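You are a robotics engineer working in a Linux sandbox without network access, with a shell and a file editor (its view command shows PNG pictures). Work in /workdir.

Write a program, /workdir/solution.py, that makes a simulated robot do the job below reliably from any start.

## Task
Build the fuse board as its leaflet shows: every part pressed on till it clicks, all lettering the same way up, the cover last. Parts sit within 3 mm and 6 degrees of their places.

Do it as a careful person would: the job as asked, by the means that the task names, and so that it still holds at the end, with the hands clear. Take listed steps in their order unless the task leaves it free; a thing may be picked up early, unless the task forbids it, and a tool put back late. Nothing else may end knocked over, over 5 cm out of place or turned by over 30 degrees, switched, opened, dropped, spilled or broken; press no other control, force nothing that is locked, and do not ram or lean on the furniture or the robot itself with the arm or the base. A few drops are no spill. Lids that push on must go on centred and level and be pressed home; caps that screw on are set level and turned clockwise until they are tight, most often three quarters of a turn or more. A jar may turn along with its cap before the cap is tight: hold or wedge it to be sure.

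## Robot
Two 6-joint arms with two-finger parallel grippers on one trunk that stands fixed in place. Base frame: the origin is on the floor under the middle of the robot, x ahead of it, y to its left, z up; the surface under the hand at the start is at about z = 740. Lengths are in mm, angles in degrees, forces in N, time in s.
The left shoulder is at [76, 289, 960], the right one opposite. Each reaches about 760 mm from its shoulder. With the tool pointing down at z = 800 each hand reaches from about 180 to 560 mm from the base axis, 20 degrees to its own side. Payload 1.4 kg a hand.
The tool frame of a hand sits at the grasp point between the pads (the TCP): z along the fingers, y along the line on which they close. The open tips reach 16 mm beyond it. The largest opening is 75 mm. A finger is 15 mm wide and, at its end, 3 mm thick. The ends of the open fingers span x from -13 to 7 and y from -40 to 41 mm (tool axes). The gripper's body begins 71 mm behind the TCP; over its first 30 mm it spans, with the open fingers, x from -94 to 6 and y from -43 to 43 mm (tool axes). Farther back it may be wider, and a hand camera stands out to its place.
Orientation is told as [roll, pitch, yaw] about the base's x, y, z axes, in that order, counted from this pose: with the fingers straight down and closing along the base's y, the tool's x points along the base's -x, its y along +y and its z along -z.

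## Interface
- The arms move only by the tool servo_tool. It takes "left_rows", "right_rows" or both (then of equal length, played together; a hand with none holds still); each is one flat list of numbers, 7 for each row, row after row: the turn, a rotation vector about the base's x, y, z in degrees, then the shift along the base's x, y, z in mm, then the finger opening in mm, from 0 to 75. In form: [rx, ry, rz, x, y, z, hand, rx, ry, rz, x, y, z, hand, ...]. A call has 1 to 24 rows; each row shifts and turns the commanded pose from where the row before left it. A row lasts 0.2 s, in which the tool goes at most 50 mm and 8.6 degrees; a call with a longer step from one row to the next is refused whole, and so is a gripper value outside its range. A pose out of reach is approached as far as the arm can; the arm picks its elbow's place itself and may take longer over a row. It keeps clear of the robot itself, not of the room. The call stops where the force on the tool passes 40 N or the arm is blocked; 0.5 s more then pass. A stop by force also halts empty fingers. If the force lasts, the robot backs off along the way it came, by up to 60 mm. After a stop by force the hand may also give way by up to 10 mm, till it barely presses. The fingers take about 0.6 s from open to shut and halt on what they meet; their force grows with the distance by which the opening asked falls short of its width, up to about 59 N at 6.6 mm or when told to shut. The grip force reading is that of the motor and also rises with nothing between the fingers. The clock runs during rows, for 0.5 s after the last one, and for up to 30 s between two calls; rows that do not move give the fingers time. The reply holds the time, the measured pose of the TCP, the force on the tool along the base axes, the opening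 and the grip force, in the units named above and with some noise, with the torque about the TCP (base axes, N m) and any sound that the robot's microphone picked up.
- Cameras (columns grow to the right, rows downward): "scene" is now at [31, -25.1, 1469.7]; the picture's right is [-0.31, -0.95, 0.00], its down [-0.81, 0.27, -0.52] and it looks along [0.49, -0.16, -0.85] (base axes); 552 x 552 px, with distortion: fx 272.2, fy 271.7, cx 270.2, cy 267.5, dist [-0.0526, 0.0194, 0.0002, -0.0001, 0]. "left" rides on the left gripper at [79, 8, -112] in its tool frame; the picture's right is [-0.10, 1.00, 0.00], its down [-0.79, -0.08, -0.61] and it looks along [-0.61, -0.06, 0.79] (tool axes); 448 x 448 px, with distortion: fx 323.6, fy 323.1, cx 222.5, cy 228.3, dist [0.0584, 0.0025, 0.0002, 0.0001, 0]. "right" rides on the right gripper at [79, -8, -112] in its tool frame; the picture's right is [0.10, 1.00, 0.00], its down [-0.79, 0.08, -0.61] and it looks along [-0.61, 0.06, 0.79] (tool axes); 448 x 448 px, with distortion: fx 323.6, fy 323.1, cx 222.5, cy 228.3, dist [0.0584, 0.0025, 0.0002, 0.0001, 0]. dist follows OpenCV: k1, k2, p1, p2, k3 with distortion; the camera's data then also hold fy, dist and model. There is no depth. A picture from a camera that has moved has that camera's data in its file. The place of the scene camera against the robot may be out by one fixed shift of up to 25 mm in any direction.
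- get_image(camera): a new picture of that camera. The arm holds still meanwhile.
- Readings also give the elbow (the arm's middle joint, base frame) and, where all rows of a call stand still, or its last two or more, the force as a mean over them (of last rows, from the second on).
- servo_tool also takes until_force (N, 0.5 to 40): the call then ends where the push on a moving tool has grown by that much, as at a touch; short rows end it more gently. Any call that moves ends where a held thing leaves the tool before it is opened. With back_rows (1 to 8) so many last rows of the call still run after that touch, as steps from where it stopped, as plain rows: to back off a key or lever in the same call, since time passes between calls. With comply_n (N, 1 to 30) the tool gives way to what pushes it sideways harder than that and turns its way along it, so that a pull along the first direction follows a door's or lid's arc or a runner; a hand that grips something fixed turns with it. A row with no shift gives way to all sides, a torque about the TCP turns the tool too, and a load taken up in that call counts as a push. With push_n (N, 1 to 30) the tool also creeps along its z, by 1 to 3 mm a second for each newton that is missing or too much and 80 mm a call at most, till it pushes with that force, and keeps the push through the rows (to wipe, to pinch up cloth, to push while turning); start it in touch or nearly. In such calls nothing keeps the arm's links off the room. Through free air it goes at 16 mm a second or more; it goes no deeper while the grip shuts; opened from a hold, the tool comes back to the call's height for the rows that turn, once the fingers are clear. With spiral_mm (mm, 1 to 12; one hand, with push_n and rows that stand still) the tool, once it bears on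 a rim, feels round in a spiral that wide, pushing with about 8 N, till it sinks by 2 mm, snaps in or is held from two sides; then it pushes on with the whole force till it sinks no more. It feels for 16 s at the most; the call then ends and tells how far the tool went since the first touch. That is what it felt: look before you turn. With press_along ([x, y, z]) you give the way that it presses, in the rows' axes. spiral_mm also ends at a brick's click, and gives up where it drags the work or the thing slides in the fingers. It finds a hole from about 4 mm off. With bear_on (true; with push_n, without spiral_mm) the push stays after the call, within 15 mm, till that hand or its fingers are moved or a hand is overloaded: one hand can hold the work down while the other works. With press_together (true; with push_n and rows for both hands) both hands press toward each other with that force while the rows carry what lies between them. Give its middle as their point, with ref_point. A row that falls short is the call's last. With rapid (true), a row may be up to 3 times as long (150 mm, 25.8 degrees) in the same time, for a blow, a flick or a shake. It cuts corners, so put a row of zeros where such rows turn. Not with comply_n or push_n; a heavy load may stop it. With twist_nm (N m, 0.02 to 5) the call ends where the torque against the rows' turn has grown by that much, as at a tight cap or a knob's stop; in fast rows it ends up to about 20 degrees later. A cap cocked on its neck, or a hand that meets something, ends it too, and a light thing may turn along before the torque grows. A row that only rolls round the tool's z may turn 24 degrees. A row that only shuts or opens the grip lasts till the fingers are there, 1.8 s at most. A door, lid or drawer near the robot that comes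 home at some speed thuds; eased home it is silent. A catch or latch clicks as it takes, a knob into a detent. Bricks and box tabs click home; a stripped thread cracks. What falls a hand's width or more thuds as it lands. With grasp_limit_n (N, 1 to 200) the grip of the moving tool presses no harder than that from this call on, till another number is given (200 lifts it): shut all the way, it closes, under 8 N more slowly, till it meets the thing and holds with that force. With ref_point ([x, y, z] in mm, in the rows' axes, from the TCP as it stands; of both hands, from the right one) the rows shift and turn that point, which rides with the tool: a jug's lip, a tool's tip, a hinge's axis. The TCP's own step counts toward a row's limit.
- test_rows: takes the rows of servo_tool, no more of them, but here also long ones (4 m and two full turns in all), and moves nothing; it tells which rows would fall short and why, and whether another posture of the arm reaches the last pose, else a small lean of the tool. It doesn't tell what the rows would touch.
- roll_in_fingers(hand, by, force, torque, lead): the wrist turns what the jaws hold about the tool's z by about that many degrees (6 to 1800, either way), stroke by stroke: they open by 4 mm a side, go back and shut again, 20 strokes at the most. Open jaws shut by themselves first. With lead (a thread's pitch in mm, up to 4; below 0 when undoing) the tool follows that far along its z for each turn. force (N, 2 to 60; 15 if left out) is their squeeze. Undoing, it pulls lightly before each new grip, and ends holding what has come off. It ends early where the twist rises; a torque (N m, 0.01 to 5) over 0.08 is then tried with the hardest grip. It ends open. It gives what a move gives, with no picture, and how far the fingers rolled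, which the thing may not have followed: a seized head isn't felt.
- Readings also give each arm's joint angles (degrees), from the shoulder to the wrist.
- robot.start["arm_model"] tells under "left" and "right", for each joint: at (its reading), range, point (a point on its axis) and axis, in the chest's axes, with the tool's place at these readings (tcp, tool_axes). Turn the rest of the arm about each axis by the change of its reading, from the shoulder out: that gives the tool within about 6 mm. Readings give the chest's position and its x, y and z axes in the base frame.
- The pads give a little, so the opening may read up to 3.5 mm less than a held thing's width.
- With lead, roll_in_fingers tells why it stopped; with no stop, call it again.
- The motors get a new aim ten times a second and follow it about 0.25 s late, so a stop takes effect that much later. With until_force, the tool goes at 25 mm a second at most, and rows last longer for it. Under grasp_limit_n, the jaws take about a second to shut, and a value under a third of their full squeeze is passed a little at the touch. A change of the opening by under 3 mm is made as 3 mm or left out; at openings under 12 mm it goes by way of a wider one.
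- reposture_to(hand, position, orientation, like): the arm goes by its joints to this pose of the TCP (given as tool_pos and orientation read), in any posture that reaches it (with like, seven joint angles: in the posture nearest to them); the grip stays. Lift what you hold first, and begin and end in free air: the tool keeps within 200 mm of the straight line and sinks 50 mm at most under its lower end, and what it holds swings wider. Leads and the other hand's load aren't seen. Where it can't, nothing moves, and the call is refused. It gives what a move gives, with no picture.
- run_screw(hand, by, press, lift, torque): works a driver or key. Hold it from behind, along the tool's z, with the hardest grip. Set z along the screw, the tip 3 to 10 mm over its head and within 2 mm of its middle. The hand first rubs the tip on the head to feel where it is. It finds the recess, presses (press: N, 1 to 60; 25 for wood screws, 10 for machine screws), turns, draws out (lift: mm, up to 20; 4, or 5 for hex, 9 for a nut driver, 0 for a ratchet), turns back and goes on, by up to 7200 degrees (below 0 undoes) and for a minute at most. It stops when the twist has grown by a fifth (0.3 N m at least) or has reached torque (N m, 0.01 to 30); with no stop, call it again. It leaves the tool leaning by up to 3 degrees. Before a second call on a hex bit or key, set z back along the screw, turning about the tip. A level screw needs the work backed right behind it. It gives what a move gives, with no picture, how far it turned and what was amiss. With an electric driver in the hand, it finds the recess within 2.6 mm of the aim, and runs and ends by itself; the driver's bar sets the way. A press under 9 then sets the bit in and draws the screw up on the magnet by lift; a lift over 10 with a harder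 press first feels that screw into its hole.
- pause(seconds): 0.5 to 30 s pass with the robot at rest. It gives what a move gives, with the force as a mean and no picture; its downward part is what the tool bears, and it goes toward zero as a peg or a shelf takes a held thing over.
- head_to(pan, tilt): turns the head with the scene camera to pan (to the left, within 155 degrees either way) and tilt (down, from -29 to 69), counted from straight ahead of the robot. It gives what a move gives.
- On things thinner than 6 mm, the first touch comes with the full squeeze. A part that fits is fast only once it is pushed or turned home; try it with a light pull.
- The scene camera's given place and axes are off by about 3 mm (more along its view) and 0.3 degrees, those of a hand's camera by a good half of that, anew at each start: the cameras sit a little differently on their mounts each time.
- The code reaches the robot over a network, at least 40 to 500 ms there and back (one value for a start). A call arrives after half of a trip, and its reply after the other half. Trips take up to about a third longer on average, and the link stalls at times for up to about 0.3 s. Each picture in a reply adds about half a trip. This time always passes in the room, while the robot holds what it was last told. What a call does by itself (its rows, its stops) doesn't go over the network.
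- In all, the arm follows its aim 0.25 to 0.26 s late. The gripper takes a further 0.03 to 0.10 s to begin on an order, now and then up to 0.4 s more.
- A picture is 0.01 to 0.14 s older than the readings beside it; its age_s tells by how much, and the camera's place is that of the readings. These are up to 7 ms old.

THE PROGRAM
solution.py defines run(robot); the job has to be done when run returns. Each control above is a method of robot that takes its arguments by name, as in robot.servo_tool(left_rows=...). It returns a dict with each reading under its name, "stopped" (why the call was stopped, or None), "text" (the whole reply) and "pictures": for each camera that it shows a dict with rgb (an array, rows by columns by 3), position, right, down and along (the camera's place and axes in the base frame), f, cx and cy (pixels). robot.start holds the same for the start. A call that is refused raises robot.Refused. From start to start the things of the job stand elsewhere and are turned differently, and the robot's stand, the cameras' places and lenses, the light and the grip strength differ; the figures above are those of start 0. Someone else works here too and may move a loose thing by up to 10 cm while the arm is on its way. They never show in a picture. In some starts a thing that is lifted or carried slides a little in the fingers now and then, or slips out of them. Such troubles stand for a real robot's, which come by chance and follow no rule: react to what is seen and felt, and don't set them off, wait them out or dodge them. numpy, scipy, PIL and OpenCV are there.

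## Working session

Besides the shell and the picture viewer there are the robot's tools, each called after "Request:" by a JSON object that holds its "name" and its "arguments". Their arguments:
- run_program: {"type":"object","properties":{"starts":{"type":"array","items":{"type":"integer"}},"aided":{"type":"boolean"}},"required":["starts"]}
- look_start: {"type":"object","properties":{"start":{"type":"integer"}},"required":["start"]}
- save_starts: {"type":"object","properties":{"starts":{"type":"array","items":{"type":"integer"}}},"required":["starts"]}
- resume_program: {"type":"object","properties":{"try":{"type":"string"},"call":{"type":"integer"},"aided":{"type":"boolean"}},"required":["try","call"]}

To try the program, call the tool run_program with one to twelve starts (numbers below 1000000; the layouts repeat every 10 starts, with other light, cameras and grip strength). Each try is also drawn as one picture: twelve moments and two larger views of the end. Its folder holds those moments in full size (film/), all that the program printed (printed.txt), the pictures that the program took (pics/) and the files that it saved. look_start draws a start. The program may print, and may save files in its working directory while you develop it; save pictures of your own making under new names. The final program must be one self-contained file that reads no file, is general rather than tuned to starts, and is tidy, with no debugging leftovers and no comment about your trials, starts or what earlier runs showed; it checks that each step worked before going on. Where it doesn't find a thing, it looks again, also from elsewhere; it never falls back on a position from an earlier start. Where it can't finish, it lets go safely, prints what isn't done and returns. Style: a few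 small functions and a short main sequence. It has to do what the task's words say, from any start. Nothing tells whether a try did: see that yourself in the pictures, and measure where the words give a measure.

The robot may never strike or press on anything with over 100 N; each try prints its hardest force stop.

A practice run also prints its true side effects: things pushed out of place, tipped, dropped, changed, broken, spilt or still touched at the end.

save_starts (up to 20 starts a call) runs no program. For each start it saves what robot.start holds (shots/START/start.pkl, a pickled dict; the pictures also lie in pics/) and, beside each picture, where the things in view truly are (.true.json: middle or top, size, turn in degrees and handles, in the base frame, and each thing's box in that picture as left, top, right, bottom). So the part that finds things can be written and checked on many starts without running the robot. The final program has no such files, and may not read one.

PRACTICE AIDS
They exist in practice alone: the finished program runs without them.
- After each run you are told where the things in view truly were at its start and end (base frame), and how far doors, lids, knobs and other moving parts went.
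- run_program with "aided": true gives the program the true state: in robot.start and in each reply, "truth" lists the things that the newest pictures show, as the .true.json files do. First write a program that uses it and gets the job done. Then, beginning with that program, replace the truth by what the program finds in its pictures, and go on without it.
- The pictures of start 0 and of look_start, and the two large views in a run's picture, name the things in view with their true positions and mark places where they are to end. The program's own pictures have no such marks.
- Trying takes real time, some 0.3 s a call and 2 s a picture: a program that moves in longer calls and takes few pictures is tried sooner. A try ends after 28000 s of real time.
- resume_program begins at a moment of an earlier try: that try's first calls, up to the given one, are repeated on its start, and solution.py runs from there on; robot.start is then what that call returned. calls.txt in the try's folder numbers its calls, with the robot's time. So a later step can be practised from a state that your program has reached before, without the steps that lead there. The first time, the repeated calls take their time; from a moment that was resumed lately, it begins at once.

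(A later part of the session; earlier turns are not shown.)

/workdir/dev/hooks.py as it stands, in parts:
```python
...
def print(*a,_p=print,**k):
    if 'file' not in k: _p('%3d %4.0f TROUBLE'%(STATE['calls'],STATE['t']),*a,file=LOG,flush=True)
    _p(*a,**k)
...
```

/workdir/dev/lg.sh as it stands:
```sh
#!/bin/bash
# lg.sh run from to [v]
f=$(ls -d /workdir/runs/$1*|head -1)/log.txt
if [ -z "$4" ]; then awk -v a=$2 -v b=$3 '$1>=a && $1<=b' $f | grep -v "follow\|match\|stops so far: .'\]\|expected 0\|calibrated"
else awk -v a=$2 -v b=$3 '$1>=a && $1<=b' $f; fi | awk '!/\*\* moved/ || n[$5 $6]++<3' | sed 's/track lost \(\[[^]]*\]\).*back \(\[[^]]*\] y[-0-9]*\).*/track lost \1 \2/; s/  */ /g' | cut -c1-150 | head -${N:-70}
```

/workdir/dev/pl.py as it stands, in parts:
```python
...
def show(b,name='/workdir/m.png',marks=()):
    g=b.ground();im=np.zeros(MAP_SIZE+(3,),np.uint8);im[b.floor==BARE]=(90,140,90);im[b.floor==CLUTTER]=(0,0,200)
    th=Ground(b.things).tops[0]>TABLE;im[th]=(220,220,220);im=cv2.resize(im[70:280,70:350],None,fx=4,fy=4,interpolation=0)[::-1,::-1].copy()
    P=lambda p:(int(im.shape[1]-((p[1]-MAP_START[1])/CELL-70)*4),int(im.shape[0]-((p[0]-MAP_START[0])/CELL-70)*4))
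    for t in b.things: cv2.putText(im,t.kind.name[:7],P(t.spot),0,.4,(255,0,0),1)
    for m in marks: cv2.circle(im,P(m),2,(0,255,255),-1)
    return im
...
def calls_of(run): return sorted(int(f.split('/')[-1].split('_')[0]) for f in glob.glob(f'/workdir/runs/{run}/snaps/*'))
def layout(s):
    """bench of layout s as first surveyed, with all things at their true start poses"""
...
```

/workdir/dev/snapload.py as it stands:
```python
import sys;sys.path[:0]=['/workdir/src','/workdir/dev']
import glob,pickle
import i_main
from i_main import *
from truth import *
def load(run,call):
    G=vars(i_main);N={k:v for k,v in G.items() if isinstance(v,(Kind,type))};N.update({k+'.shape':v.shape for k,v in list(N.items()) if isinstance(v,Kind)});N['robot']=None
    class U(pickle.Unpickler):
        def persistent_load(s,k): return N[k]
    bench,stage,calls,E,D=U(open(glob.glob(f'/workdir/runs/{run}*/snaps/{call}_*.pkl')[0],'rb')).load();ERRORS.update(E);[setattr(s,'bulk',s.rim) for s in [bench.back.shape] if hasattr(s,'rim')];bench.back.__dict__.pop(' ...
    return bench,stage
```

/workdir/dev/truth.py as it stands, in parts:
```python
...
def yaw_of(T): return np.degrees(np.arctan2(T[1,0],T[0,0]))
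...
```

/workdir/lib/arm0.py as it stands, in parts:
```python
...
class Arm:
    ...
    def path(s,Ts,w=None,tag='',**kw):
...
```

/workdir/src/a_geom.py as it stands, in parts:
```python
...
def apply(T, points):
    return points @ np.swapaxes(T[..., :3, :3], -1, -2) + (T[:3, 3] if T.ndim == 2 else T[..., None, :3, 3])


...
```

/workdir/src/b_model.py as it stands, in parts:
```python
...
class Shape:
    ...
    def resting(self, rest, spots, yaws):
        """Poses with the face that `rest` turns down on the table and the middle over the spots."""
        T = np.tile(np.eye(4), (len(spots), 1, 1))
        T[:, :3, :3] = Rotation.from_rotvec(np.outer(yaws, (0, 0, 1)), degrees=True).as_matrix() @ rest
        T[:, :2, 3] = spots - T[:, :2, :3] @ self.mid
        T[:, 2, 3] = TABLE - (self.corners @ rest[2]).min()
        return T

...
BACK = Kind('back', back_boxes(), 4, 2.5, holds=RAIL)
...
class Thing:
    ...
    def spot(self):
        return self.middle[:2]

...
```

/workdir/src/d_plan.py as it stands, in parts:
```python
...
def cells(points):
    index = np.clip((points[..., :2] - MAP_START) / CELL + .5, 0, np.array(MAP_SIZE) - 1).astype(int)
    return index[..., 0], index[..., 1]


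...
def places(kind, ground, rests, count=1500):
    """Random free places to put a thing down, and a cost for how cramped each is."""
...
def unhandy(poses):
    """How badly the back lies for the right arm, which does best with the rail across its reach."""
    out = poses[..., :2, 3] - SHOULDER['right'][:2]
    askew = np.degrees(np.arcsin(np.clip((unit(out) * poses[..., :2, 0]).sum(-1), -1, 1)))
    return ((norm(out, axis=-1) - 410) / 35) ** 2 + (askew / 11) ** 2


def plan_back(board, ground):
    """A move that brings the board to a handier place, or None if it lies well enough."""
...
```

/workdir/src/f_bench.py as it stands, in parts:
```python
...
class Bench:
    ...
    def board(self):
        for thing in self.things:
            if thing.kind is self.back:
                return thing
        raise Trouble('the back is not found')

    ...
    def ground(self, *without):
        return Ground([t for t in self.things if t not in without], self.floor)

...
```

```bash
cd /workdir; for s in 50 51 52 53 54 55 56 57 58 59; do echo "== $s"; grep TROUBLE runs/040_start$s/log.txt | awk '{$2="";print}' | cut -c1-70 | awk '{k=$0; sub(/^ *[0-9]+ /,"",k); if(k==p){n++} else {if(p!="") print f, "x" n; p=k; f=$0; n=1}} END{print f, "x" n}' | head -14; done; cat tplan.py; cat dev/pl.py
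```

```text
== 50
126  TROUBLE the right arm finds no clear way x12
548  TROUBLE Not fitted: main isolator, fault current breaker, yellow  x1
548  TROUBLE calls 548 t 1043.6 cpu 151 x1
== 51
274  TROUBLE DROPPED on purpose x1
320  TROUBLE the main isolator is not found x11
712  TROUBLE Not fitted: main isolator, fault current breaker, yellow  x1
712  TROUBLE calls 712 t 1850.2 cpu 272 x1
== 52
166  TROUBLE the green earth bar is not as expected x1
272  TROUBLE DROPPED on purpose x1
360  TROUBLE the right arm does not reach there x1
522  TROUBLE DROPPED on purpose x1
524  TROUBLE the right arm does not reach there x1
574  TROUBLE no way is found to take the yellow breaker x1
634  TROUBLE the yellow breaker is not found x1
687  TROUBLE the yellow breaker is not where it should be x2
812  TROUBLE the yellow breaker is not found x7
1170  TROUBLE Not fitted: yellow breaker, blue breaker, black breaker, x1
1170  TROUBLE calls 1170 t 3626.3 cpu 376 x1
== 53
352  TROUBLE DROPPED on purpose x1
397  TROUBLE the fault current breaker is not found x11
839  TROUBLE Not fitted: fault current breaker, yellow breaker, blue b x1
839  TROUBLE calls 839 t 2242.0 cpu 307 x1
== 54
255  TROUBLE DROPPED on purpose x1
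293  TROUBLE the green earth bar is not found x5
472  TROUBLE the green earth bar is not as expected x5
617  TROUBLE Not fitted: green earth bar, main isolator, fault current x1
617  TROUBLE calls 617 t 1780.3 cpu 344 x1
== 55
355  TROUBLE the right arm fell short x1
370  TROUBLE DROPPED on purpose x3
736  TROUBLE the black breaker is not found x12
1256  TROUBLE Not fitted: black breaker, green breaker, green breaker, x1
1256  TROUBLE calls 1256 t 3104.3 cpu 313 x1
== 56
106  TROUBLE the blue neutral bar is not as expected x1
438  TROUBLE DROPPED on purpose x1
488  TROUBLE the yellow breaker is not found x13
1069  TROUBLE Not fitted: yellow breaker, blue breaker, black breaker, x1
1069  TROUBLE calls 1069 t 2969.9 cpu 321 x1
== 57
381  TROUBLE DROPPED on purpose x1
468  TROUBLE the right arm stopped in row 6 (right hand): the held thi x2
534  TROUBLE the right arm does not reach there x1
586  TROUBLE the fault current breaker is not found x4
741  TROUBLE Not fitted: fault current breaker, yellow breaker, blue b x1
741  TROUBLE calls 741 t 1709.2 cpu 214 x1
== 58
118  TROUBLE the blue neutral bar is not as expected x1
426  TROUBLE DROPPED on purpose x1
474  TROUBLE the yellow breaker is not found x4
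650  TROUBLE the yellow breaker is not where it should be x1
703  TROUBLE the yellow breaker is not found x3
858  TROUBLE the yellow breaker is not where it should be x1
914  TROUBLE the yellow breaker is not found x4
1078  TROUBLE Not fitted: yellow breaker, blue breaker, black breaker, x1
1078  TROUBLE calls 1078 t 3218.8 cpu 388 x1
== 59
118  TROUBLE the right arm finds no clear way x2
177  TROUBLE the right arm fell short x1
256  TROUBLE DROPPED on purpose x1
303  TROUBLE the right arm does not reach there x1
340  TROUBLE the right arm fell short x2
490  TROUBLE DROPPED on purpose x1
554  TROUBLE the right arm fell short x1
623  TROUBLE DROPPED on purpose x1
625  TROUBLE the right arm does not reach there x1
669  TROUBLE the blue breaker is not found x11
1141  TROUBLE Not fitted: blue breaker, black breaker, black breaker,  x1
1141  TROUBLE calls 1141 t 2858.3 cpu 282 x1
"""tplan.py first last [kinds]: geometry-only runs on varied layouts"""
import sys;sys.path[:0]=['/workdir/src','/workdir/dev']
import time
from pl import *
def varied(n):
    b=layout(n%10);rng=np.random.default_rng(n)
    if n<10: return b
    for t in b.things[::-1]:
        if t.kind in (LEAFLET,BACK): continue
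        room=b.ground(t).room;d,a=(25,10) if t.kind is COVER else (20,25) if t.kind in BREAKERS else (30,180)
        for _ in range(200):
            U=nudged(t.T,np.r_[rng.uniform(-d,d,2),0,0,0,rng.uniform(-a,a)],t.middle)
            if room[cells(apply(U,t.shape.corners))].min()>14 and room[cells(apply(U,t.shape.points))].min()>14: t.T=U;break
    return b
def check(b,m):
    g=m.grasp;U=backed(m.thing.T@g.T,75)
    try:
        route(m.side,PARK[m.side],U,hand_points(g.opening),b.ground())
        if not m.final and g.opening: route(m.side,lifted(m.side,m.thing.T@g.T,30)[-1],raised(m.goal@g.T,25),np.vstack([hand_points(0),apply(inv(g.T),m.thing.shape.bulk)]),b.ground(m.thing))
        return True
    except Trouble as e: m.thing.kind.failed.append((m.side,g))
def simulate(n,stop=99,verbose=False):
    b=varied(n);out=[];total=0
    for k in (*SMALL,COVER,BACK): k.failed=[]
    while b.steps and len(STEPS)-len(b.steps)<stop:
        kind,seat=b.steps[0];line='';ok=False
        for i in range(12):
            try: m=plan_back(b.board,b.ground(b.board)) or next_move(b,kind,seat)
            except Trouble as e: line+=' NONE';break
            g=m.grasp;t=m.thing;lean=lambda T:np.degrees(np.arccos(-(T@g.T)[2,2].clip(-1,1)))
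            good=check(b,m);total+=1
            line+=' [%s%s %s%+.0f c%.0f%s]'%('' if t.kind is kind else t.kind.name[:5]+' ',m.side[0],getattr(g,'axis','DRAG'),getattr(g,'angle',norm(m.goal[:3,3]-t.T[:3,3])),m.cost,'' if good else ' NOROUTE')
            if good:
                t.T=m.goal
                if m.final: ok=True;break
        ts=[t] if ok else [t for t in b.things if t.kind is kind]
        if not ok or i>3 or verbose or 'DRAG' in line: out.append('   %s %s %s%s'%(kind.name[:8],ts[0].spot.round(),'' if ok else 'FAIL',line[:230]))
        b.things.remove(ts[0]);b.add(kind)
    return '%d: %d moves\n'%(n,total)+''.join(o+'\n' for o in out)
if __name__=='__main__':
    from multiprocessing import Pool
    ns=range(int(sys.argv[1]),int(sys.argv[2])) if ',' not in sys.argv[1] else [int(a) for a in sys.argv[1].split(',') if a]
    with Pool(2) as p:
        R=p.starmap(simulate,[(n,int(sys.argv[3]) if len(sys.argv)>3 else 99,len(sys.argv)>4) for n in ns],1)
    print(''.join(r for r in R if r.count('\n')>1),'moves',[int(r.split()[1]) for r in R],'fails',sum('FAIL' in r for r in R),'of',len(R))
from snapload import *
import cv2
def show(b,name='/workdir/m.png',marks=()):
    g=b.ground();im=np.zeros(MAP_SIZE+(3,),np.uint8);im[b.floor==BARE]=(90,140,90);im[b.floor==CLUTTER]=(0,0,200)
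    th=Ground(b.things).tops[0]>TABLE;im[th]=(220,220,220);im=cv2.resize(im[70:280,70:350],None,fx=4,fy=4,interpolation=0)[::-1,::-1].copy()
    P=lambda p:(int(im.shape[1]-((p[1]-MAP_START[1])/CELL-70)*4),int(im.shape[0]-((p[0]-MAP_START[0])/CELL-70)*4))
    for t in b.things: cv2.putText(im,t.kind.name[:7],P(t.spot),0,.4,(255,0,0),1)
    for m in marks: cv2.circle(im,P(m),2,(0,255,255),-1)
    return im
def last(run): return max(int(f.split('/')[-1].split('_')[0]) for f in glob.glob(f'/workdir/runs/{run}/snaps/*'))
def calls_of(run): return sorted(int(f.split('/')[-1].split('_')[0]) for f in glob.glob(f'/workdir/runs/{run}/snaps/*'))
def layout(s):
    """bench of layout s as first surveyed, with all things at their true start poses"""
    run='038_start3%d'%s;b,_=load(run,calls_of(run)[1]);R=pickle.load(open(f'/workdir/runs/{run}/rec.pkl','rb'))
    seen=[]
    for r in R[:14]:
        for o in r['truth']:
            if o['name'] in KIND and KIND[o['name']] is not LEAFLET:
                same=[p for p in seen if p['name']==o['name']]
                if len(same)<(2 if o['name'][:7] in('black l','green l') else 1) and all(norm(np.subtract(p['centre'],o['centre']))>20 for p in same): seen.append(o)
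    b.things=[t for t in b.things if t.kind is LEAFLET]+true_things(seen);b.back=BACK;b.steps=list(STEPS)
    for k in ERRORS: ERRORS[k]=NO_ERROR
    return b
```

```bash
cd /workdir; N=30 dev/lg.sh 040_start55 325 357; echo; N=30 dev/lg.sh 040_start59 100 180; echo; N=20 dev/lg.sh 040_start59 285 345;  echo; N=20 dev/lg.sh 040_start52 340 362
```

```text
325 656 held w 44.6 [-2.9 0.6 3.4 0.1 -0.4 0.1]
325 656 PUT [ 527.4 -478.8 757.8] yaw -90
331 668 let_go [ 526.6 -416. 774.7] [-1.3, 1.3, 5.3]
337 679 track lost [] [444.0, -152.0] y112
337 679 PICK fault current breaker [ 523.5 -444.7] right y 52.5 lean 38 cost 10
340 689 identify fault current breaker 0.73 [ 528.4 -435.3 757.9] off [-0. 0.1] yaw 64 up -0.01 ['fault curre [526.0, -437.0] y90 t90 z740.0'] pic 340
346 698 held w 44.6 [ 1.6 -0.3 -1.2 0.4 0. -0.1]
346 698 PUT [ 475. -435.4 740. ] yaw -177
352 711 let_go [ 467.9 -437.2 806.9] [0.3, 1.2, 4.6]
354 714 !! servo_tool ["right hand out of reach, approached as far as the arm can: row 1 (row 1: the arm can't take that pose from this posture; short
355 714 TROUBLE the right arm fell short

101 234 let_go [338.4 3.4 769.5] [-1.1, 0.1, 5.9]
108 245 track lost [] [540.0, -208.0] y112
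108 245 PICK blue neutral bar [345. 14.6] right x 0.0 lean 0 cost 3
112 254 identify blue neutral bar 0.66 [343.4 17.2 757.8] off [ 0. -0.1] yaw 155 up 1.00 ['blue neutra [346.0, 15.0] y155 t0 z740.0'] pic 112
118 263 held w 55.0 [ 1.4 0.3 -0.9 -0.3 -0.7 -0.4]
118 263 INSERT blue neutral bar q [ 6.3 58.1 65.9 54.7 91.9 -15.5]
118 263 TROUBLE the right arm finds no clear way
118 263 PUT [345. 14.6 740. ] yaw 156
122 269 let_go [346.3 16.3 773.1] [-2.1, -2.3, 6.7]
129 281 track lost [] [540.0, -208.0] y112
129 281 PICK blue neutral bar [349.8 11.6] right x 0.0 lean 0 cost 7
133 290 identify blue neutral bar 0.66 [347.8 14.2 756.4] off [0.1 0. ] yaw -24 up 1.00 ['blue neutra [351.0, 11.0] y155 t0 z740.0'] pic 133
139 299 held w 55.0 [-0.5 0. -2.6 -0.2 -1.1 -0.1]
139 299 INSERT blue neutral bar q [ 6.3 58.3 65.9 54.9 91.9 -15.9]
139 299 TROUBLE the right arm finds no clear way
139 299 PUT [349.8 11.6 740. ] yaw 156
143 305 let_go [349.4 11.4 770.6] [0.8, 2.1, 7.6]
150 318 track lost [] [540.0, -208.0] y112
150 318 PICK blue neutral bar [353.6 4.1] right x 22.5 lean 23 cost 7
154 326 identify blue neutral bar 0.53 [350.1 12.2 757.2] off [0. 0.] yaw -23 up 1.00 ['blue neutra [355.0, 7.0] y155 t0 z740.0'] pic 154
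160 335 held w 55.0 [ 0.5 0.6 0.5 -0.4 -1. -0.2]
160 335 INSERT blue neutral bar q [ 3.5 38.6 102.4 16.5 84.9 -17. ]
162 340 off [-5.4 4.5 27.6] [540.0, -208.0] y112 t t0 blue (-50.1,60.2,26 y0 t21)
165 343 off [-4.2 3.4 15.4] [540.0, -208.0] y112 t t0 blue (-47.9,60.3,14 y0 t20)
166 349 ** moved fuse board back [ 539. -210. 754. 112. 1.] -> [ 544. -201. 752. 112. 0.]
168 350 off [-0. -0.5 2.4] [544.0, -201.0] y112 t 2 t0 blue (-46.0,59.6,5 y1 t3)
174 360 !! servo_tool ['heard: snap'] None
174 360 let_go [ 495.4 -268.7 764.8] [1.2, 1.4, 22.3]
176 363 !! servo_tool ["right hand out of reach, approached as far as the arm can: row 1 (row 1: the arm can't take that pose from this posture; short
177 364 TROUBLE the right arm fell short

291 583 track lost [] [544.0, -201.0] y112
291 583 PICK green earth bar [ 367.7 -196.3] right x 0.0 lean 0 cost 7
294 589 identify green earth bar 0.47 [ 363.8 -197.2 753.5] off [-0. 0.] yaw 19 up 1.00 ['green earth [366.0, -198.0] y21 t0 z740.0'] pic 294
300 599 held w 54.8 [ 1. -0.6 -0.3 -0.3 -0.9 -0.3]
300 599 INSERT green earth bar q [17.4 54.7 72.1 51.7 91.5 -4.4]
303 605 off [ -7.4 -26.1 13.2] [543.0, -202.0] y113 t 0) green(38.4,31.5,13 y-1 t10)
303 605 TROUBLE the right arm does not reach there
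303 605 PUT [ 367.7 -196.3 740. ] yaw 20
309 616 let_go [ 369.2 -197.1 768.3] [0.6, 0.4, 10.4]
315 626 track lost [] [543.0, -202.0] y113
315 626 PICK green earth bar [ 368.4 -194.7] right x 22.5 lean 23 cost 7
318 634 identify green earth bar 0.57 [ 367.8 -196. 752.9] off [0. 0.1] yaw 20 up 1.00 ['green earth [370.0, -195.0] y20 t0 z740.0'] pic 318
324 642 held w 55.0 [ 0.8 -1. -1.1 0.2 -1.9 -0.1]
324 642 INSERT green earth bar q [ 16.6 36.4 106.6 14.2 88.4 -5.2]
326 648 off [ 1.2 1.8 28.9] [543.0, -202.0] y113 t t0) green(47.1,57.2,27 y0 t20)
329 650 off [-3. 3.2 13.1] [543.0, -202.0] y113 t 0) green(43.0,57.8,11 y-1 t21)
332 657 off [ 0.1 -0.7 -0. ] [546.0, -199.0] y111 t 0 t0) green(44.5,60.1,4 y0 t2)
337 665 !! servo_tool ['heard: snap'] None
337 665 let_go [ 464. -180.8 764.1] [1.8, 1.0, 20.0]
339 668 !! servo_tool ["right hand out of reach, approached as far as the arm can: row 1 (row 1: the arm can't take that pose from this posture; short

340 904 track lost [] [510.0, -135.0] y-91
340 904 PICK main isolator [ 531.7 -476.1] right y 15.0 lean 15 cost 5
343 912 identify main isolator 0.57 [ 534.7 -471.6 776.3] off [-0. -0.] yaw 179 up 1.00 ['main isolat [531.0, -474.0] y179 t0 z740.0'] pic 343
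349 924 held w 44.7 [-1.2 0.5 0.5 -0. -0.3 -0.1]
349 924 INSERT main isolator q [ 27. 65. 42.6 68.2 78.9 -59.9]
351 930 off [-2. -5.6 35.9] [510.0, -135.0] y-91 t t0) main (-73.8,-9.3,37 y1 t5)
354 934 off [ 2.2 -3.4 24.6] [510.0, -135.0] y-91 t t0) main (-69.9,-6.2,26 y0 t5)
355 940 ** moved fuse board back [ 512. -133. 752. -90. 0.] -> [ 518. -130. 752. -92. 0.]
356 940 off [-8.7 0. 1.4] [518.0, -130.0] y-92 t t0) main (-72.0,-0.5,6 y1 t2)
360 947 off [ 17.9 -16. 9.9] [518.0, -129.0] y-92 t 0) main (-56.5,-14.0,15 y0 t3)
360 947 TROUBLE the right arm does not reach there
360 947 PUT [ 531.7 -476.1 740. ] yaw 179
```

```bash
cd /workdir; grep -h "out of reach" runs/040_start5[59]/log.txt | cut -c1-420; N=16 dev/lg.sh 040_start55 350 356 v; N=22 dev/lg.sh 040_start59 173 178 v;  N=22 dev/lg.sh 040_start52 354 360 v
```

```text
354  714    !! servo_tool ["right hand out of reach, approached as far as the arm can: row 1 (row 1: the arm can't take that pose from this posture; short by 0.0 mm and 4.0 degrees)"] None
176  363    !! servo_tool ["right hand out of reach, approached as far as the arm can: row 1 (row 1: the arm can't take that pose from this posture; short by 0.0 mm and 3.0 degrees)"] None
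339  668    !! servo_tool ["right hand out of reach, approached as far as the arm can: row 1 (row 1: the arm can't take that pose from this posture; short by 0.0 mm and 3.0 degrees)"] None
410  800    !! servo_tool ["right hand out of reach, approached as far as the arm can: row 1 (row 1: the arm can't take that pose from this posture; short by 0.0 mm and 3.0 degrees)"] None
553 1082    !! servo_tool ["right hand out of reach, approached as far as the arm can: row 1 (row 1: the arm can't take that pose from this posture; short by 0.0 mm and 4.0 degrees)"] None
350 708 follow 3 0 r fault err [-1.6 1.1 0.6] [ 0.19 -0.53 0.08 0.9 0.38 -0.15] F [1.1, 0.2, 3.2]
351 709 follow 1 0 r fault err [ 1. -0.1 2.9] [ 0.13 -0.48 0.06 0.01 0.18 -0.18] F [1.4, 1.2, 3.6]
352 711 follow 2 0 r fault err [ 4.3 -1.2 7.8] [ 0.02 -0.82 -0.03 -0.68 -0.21 0.08] F [0.3, 1.2, 4.6]
352 711 let_go [ 467.9 -437.2 806.9] [0.3, 1.2, 4.6]
354 714 !! servo_tool ["right hand out of reach, approached as far as the arm can: row 1 (row 1: the arm can't take that pose from this posture; short
355 714 TROUBLE the right arm fell short
356 720 follow 20 1 r - err [-0.2 0.3 -0.9] [ 0.2 -0.05 0.26 -0.17 0.22 -0.04] F [0.5, 1.1, -3.9]
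173 358 follow 1 0 r blue err [72.7 7. 48.3] [ 0.01 -5.67 -2.76 -7.38 -0.72 0.14] F [2.1, 1.5, 19.5]
174 360 !! servo_tool ['heard: snap'] None
174 360 follow 1 0 r blue err [84.5 7.9 53.1] [-0.08 -6.44 -3.14 -8.68 -1.03 0.06] F [1.2, 1.4, 22.3]
174 360 let_go [ 495.4 -268.7 764.8] [1.2, 1.4, 22.3]
176 363 !! servo_tool ["right hand out of reach, approached as far as the arm can: row 1 (row 1: the arm can't take that pose from this posture; short
177 364 TROUBLE the right arm fell short
178 368 follow 16 1 r - err [ 2.4 -3.8 4.4] [-0.37 -0.25 -0.98 -0.17 -0.08 -0.28] F [1.6, -1.8, 1.1]
354 934 match board53 0.70 [-0.1 -0. -0.1 -0.1 -0.1 0. ] pic 354
354 934 match main isolator 0.55 [ 0.2 0.4 -0.4 -0.1 -0. 0.1] pic 354
354 934 off [ 2.2 -3.4 24.6] [510.0, -135.0] y-91 t t0) main (-69.9,-6.2,26 y0 t5)
355 940 ** moved fuse board back [ 512. -133. 752. -90. 0.] -> [ 518. -130. 752. -92. 0.]
355 940 follow 20 0 r main err [15. 7. 18.7] [ 0.11 -1.24 -1.76 -1.27 0.58 0.23] F [-5.5, -3.3, 2.7]
356 940 match board53 0.56 [ 8.7 -1. 0.1 0.7 0.6 -1.3] pic 356
356 940 match main isolator 0.52 [ 0.2 0.1 0. -0.1 -0.3 0.2] pic 356
356 940 off [-8.7 0. 1.4] [518.0, -130.0] y-92 t t0) main (-72.0,-0.5,6 y1 t2)
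358 945 follow 4 0 r main err [ 2.8 1.6 -3.9] [ 0.04 1.55 -2.16 0.45 0.1 -0.02] F [-4.4, -2.3, -2.9]
359 947 follow 2 1 r main err [-1.9 -0.9 -4.6] [0.03 0.49 0.07 0.16 0.07 0.07] F [5.2, 2.6, -3.1]
360 947 match board53 0.66 [ 3.9 9.7 4. -0.2 -1.4 0.1] pic 360
360 947 match main isolator 0.13 [ 4.9 -0.1 3.1 -0. 0.1 0.4] pic 360
360 947 match main isolator 0.46 [ 4.2 4.7 4.2 -1.2 0.5 0. ] pic 360
360 947 off [ 17.9 -16. 9.9] [518.0, -129.0] y-92 t 0) main (-56.5,-14.0,15 y0 t3)
360 947 TROUBLE the right arm does not reach there
360 947 PUT [ 531.7 -476.1 740. ] yaw 179
```

```bash
cd /workdir; cat dev/x5.py; sed -n '350,358p' runs/040_start55/calls.txt | cut -c1-330; sed -n '174,179p' runs/040_start59/calls.txt | cut -c1-330; grep -l "out of reach" runs/0[34]*/log.txt
```

```text
X=dict(rng=None,dragged=set(),drops=None)
_next_move=next_move
def next_move(bench,kind,seat):
    if X['rng'] is None:
        X['rng']=np.random.default_rng(int(abs(sum(bench.robot.start['left_tool_pos']))*10));a=int(X['rng'].integers(1,6));X['drops']={a,a+2,a+4}
    if kind in (EARTH,MAIN,FAULT) and kind not in X['dragged']:
        X['dragged'].add(kind);part=[t for t in bench.things if t.kind is kind]
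        m=part and plan_drag(part[0],bench.ground(part[0]))
        if m and np.isfinite(m.cost): return m
    return _next_move(bench,kind,seat)
_drag=drag
def drag(bench,move):
    T0=move.thing.T;a=truth_near(move.thing.spot,25);_drag(bench,move);bench.arms[move.side].look();log('DRAGGED',move.thing.kind.name,(move.goal-T0)[:2,3],a,truth_near(move.thing.spot,130))
_insert=insert
def insert(bench,arm,goal):
    n=len(STEPS)-len(bench.steps)
    if X['drops'] and n in X['drops']:
        X['drops'].remove(n);fit,ground=Fit(bench,arm,goal),bench.ground();above=fit.way[0,:6].copy()
        above[2]=max(above[2]+10,8-ground.clearance(apply(goal,arm.held[0].shape.bulk),16))
        path=route(arm.side,arm.T,fit.tool(above),np.vstack([hand_points(0),apply(arm.held[1],arm.held[0].shape.bulk)]),ground)
        inside=[k for k,q in enumerate(path) if (abs(apply(inv(bench.board.T)@tool_at(arm.side,q)@arm.held[1],arm.held[0].shape.mid)[:2])<(120,90)).all()]
        arm.follow(path[:X['rng'].choice(inside)+1]);arm.grip(75);arm.grip(0);raise Trouble('DROPPED on purpose')
    _insert(bench,arm,goal)
350 707.9 s servo_tool
351 709.1 s servo_tool
352 710.6 s servo_tool
353 711.8 s servo_tool
354 713.7 s servo_tool
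355 714.5 s reposture_to
356 719.6 s servo_tool
357 720.7 s head_to
358 720.8 s get_image
174 359.8 s servo_tool
175 361.1 s servo_tool
176 363.2 s servo_tool
177 364.0 s reposture_to
178 368.3 s servo_tool
179 369.4 s head_to
runs/038_start37/log.txt
runs/040_start55/log.txt
runs/040_start59/log.txt
```

```bash
cd /workdir; cat > t.py <<'E'
import sys;sys.path[:0]=['/workdir/src','/workdir/dev']
from pl import *
from i_main import *
ims=[]
for s in (0,2,6,9,7,3):
    b=layout(s);im=show(b);m=plan_back(b.board,b.ground(b.board))
    txt='%d unh %.0f'%(s,unhandy(b.board.T))
    if m:
        b.board.T=m.goal;txt+=' -> %.0f'%unhandy(m.goal);im2=show(b);im=cv2.addWeighted(im,.6,im2,.4,0)
    cv2.putText(im,txt,(10,30),0,1,(255,255,255),2);ims.append(cv2.resize(im,None,fx=.55,fy=.55,interpolation=cv2.INTER_AREA))
cv2.imwrite('m.png',np.vstack([np.hstack(ims[:2]),np.hstack(ims[2:4]),np.hstack(ims[4:])]))
E
python3 t.py
```

```text
(no output)
```

View /workdir/m.png

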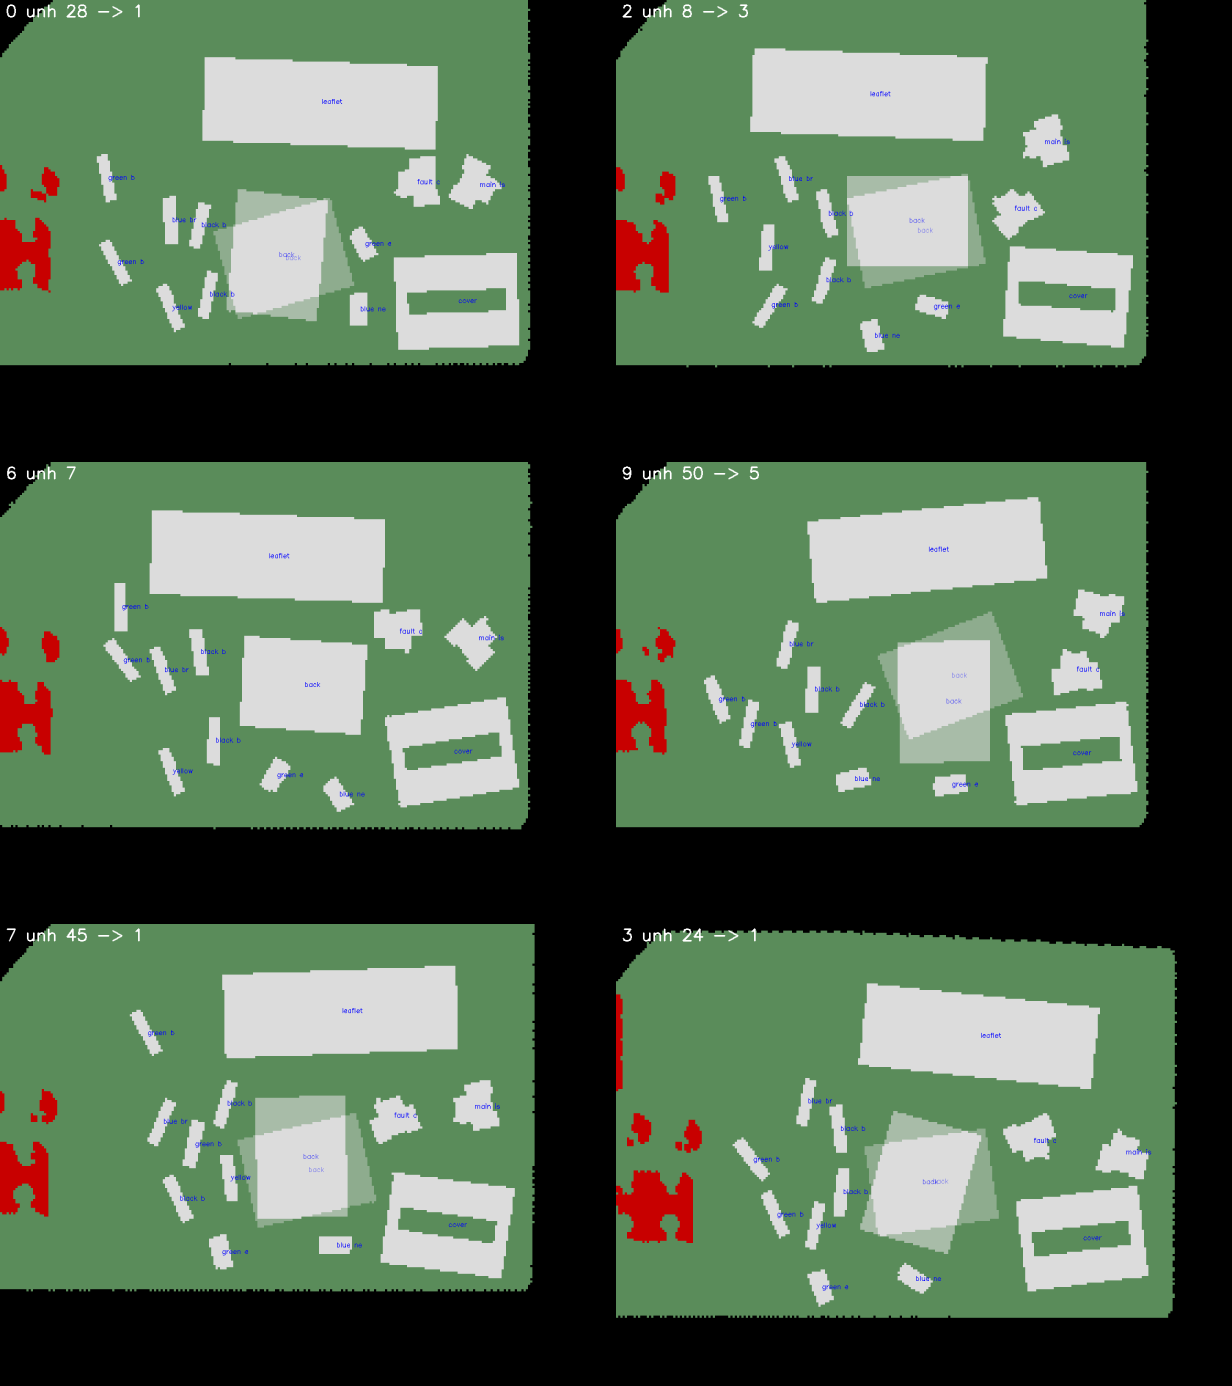

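```bash
cd /workdir; cat dev/sub.py dev/snapload.py; cat > t.py <<'E'
import sys;sys.path[:0]=['/workdir/src','/workdir/dev']
from pl import *
from i_main import *
import time
cs=calls_of('040_start50');print(cs[:5])
b,_=load('040_start50',cs[1])
for t in b.things: print(t.kind.name,t.spot.round(),end='; ')
L=layout(0);b.board.T=L.board.T
g=b.ground(b.board);rng=np.random.default_rng(0)
for n in (20000,100000,400000):
    t0=time.time()
    P=BACK.shape.resting(np.eye(3),rng.uniform((340,-330),(540,-40),(n,2)),rng.uniform(0,360,n));P=P[unhandy(P)<25]
    room=g.room[cells(apply(P,BACK.shape.bulk))].min(1)
    print(n,[(r,(room>r).sum(),unhandy(P[room>r]).min(initial=99).round(1)) for r in (6,10,14)],time.time()-t0)
cv2.imwrite('m.png',cv2.resize(show(b),None,fx=.6,fy=.6,interpolation=cv2.INTER_AREA))
E
python3 t.py
```

```text
def sub(f,*pairs):
    f='/workdir/'+f;s=open(f).read()
    for a,b in zip(pairs[::2],pairs[1::2]):
        assert s.count(a)==1,(f,a,s.count(a))
        s=s.replace(a,b)
    open(f,'w').write(s)
import sys;sys.path[:0]=['/workdir/src','/workdir/dev']
import glob,pickle
import i_main
from i_main import *
from truth import *
def load(run,call):
    G=vars(i_main);N={k:v for k,v in G.items() if isinstance(v,(Kind,type))};N.update({k+'.shape':v.shape for k,v in list(N.items()) if isinstance(v,Kind)});N['robot']=None
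    class U(pickle.Unpickler):
        def persistent_load(s,k): return N[k]
    bench,stage,calls,E,D=U(open(glob.glob(f'/workdir/runs/{run}*/snaps/{call}_*.pkl')[0],'rb')).load();ERRORS.update(E);[setattr(s,'bulk',s.rim) for s in [bench.back.shape] if hasattr(s,'rim')];bench.back.__dict__.pop('dislike',0);bench.back.__dict__.setdefault('failed',[])
    return bench,stage
[2, 65, 86, 109, 126]
leaflet [ 728. -194.]; cover [ 374. -429.]; main isolator [ 589. -477.]; fault current breaker [ 589. -358.]; black breaker [378.  22.]; black breaker [506.  36.]; blue breaker [512.  89.]; green breaker [586. 201.]; yellow breaker [353.  88.]; green breaker [437. 186.]; green earth bar [ 471. -259.]; blue neutral bar [ 354. -253.]; back [ 501. -122.]; 20000 [(6, np.int64(328), np.float64(0.0)), (10, np.int64(155), np.float64(0.1)), (14, np.int64(63), np.float64(0.3))] 0.09449124336242676
100000 [(6, np.int64(1527), np.float64(0.0)), (10, np.int64(769), np.float64(0.0)), (14, np.int64(354), np.float64(0.0))] 0.45900392532348633
400000 [(6, np.int64(6226), np.float64(0.0)), (10, np.int64(3165), np.float64(0.0)), (14, np.int64(1411), np.float64(0.0))] 1.7294948101043701
```

```bash
cd /workdir; N=32 dev/lg.sh 040_start50 0 66 | cut -c1-130 | tail -24; cat > t.py <<'E'
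import sys;sys.path[:0]=['/workdir/src','/workdir/dev']
from pl import *
from i_main import *
b,_=load('040_start50',65)
cv2.imwrite('m.png',cv2.resize(show(b),None,fx=.6,fy=.6,interpolation=cv2.INTER_AREA))
L=layout(0);b.board.T=L.board.T
m=plan_back(b.board,b.ground(b.board));print(m.cost,m.goal[:2,3],yaw_of(m.goal))
g=b.ground(b.board);goals,cr=places(BACK,g,BACK.rests,5000);print(len(goals),np.sort(unhandy(goals))[:10])
E
python3 t.py
```

```text
 7 14 track lost [] [454.0, -106.0] y174
 10 22 mount right [0. 0. 1.]
 10 22 identify back 0.51 [ 448.5 -102.6 746.6] off [-5.9 -4. ] yaw 175 up 1.00 ['fuse board [454.0, -106.0] y174 t0 z740.0'] pic 
 13 30 identify cover 0.70 [ 367.3 -434.1 772.1] off [1.1 3.2] yaw 93 up 1.00 ['fuse board [370.0, -433.0] y-88 t0 z740.0'] pic 13
 15 34 identify main isolator 0.81 [ 582.4 -474.7 758.2] off [-1.4 4.2] yaw 172 up -0.01 ['main isolat [581.0, -471.0] y-115 t90 z
 19 49 identify fault current breaker 0.61 [ 586.6 -357.5 760.5] off [-5.7 3.8] yaw -128 up 0.02 ['fault curre [586.0, -358.0] y96
 23 61 mount left [ 2. -1. -2.5]
 23 61 identify black breaker 0.79 [383.9 8. 775.1] off [ -4.7 -15.2] yaw -102 up 1.00 ['black lever [382.0, 20.0] y-101 t0 z740.0
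 27 75 identify black breaker 0.70 [509.9 32.5 779.6] off [-10.2 -5. ] yaw -104 up 1.00 ['black lever [508.0, 35.0] y-103 t0 z740.
 29 79 identify blue breaker 0.61 [519.8 89. 779.7] off [14.7 -1.2] yaw -87 up 1.00 ['blue lever [517.0, 88.0] y-87 t0 z740.0'] pi
 33 92 identify green breaker 0.80 [596. 205.1 775.4] off [17.4 2.3] yaw -80 up 1.00 ['green lever [594.0, 204.0] y-80 t0 z740.0']
 35 97 identify yellow breaker 0.82 [356.3 84.2 777.4] off [18.3 4.1] yaw -67 up 1.00 ['yellow leve [358.0, 87.0] y-67 t0 z740.0']
 38 109 identify green breaker 0.72 [440.3 185.8 779. ] off [20.2 8. ] yaw -61 up 1.00 ['green lever [441.0, 187.0] y-61 t0 z740.0
 43 122 mount right [-0.5 0. 2. ]
 43 122 identify green earth bar 0.71 [ 473.3 -258.7 746.9] off [ 9.3 -0.9] yaw -149 up 0.02 ['green earth [474.0, -263.0] y-151 t
 45 127 identify blue neutral bar 0.48 [ 351.6 -248.8 750.1] off [3.5 1.2] yaw -179 up -0.02 ['blue neutra [355.0, -254.0] y179 t9
 48 133 track lost [] [454.0, -106.0] y174
 48 133 PICK back [ 454.4 -106.6] right y 0.0 lean 0 cost 18
 51 140 identify back 0.50 [ 454.7 -105.3 750.8] off [ 0.1 -0. ] yaw 175 up 1.00 ['fuse board [454.0, -106.0] y174 t0 z740.0'] pic
 57 149 held w 34.6 [ 0.1 -0.3 0.4 0.2 0.4 0.1]
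 57 149 PUT [ 502.5 -124.7 740. ] yaw 141
 62 157 let_go [ 501. -122.7 763.1] [-13.0, -4.3, 1.5]
17.725038533537745 [ 502.5 -124.7] 141.7765812849934
457 [ 9.2 10.4 11.1 11.2 11.6 11.9 12.5 12.5 12.8 12.8]
```

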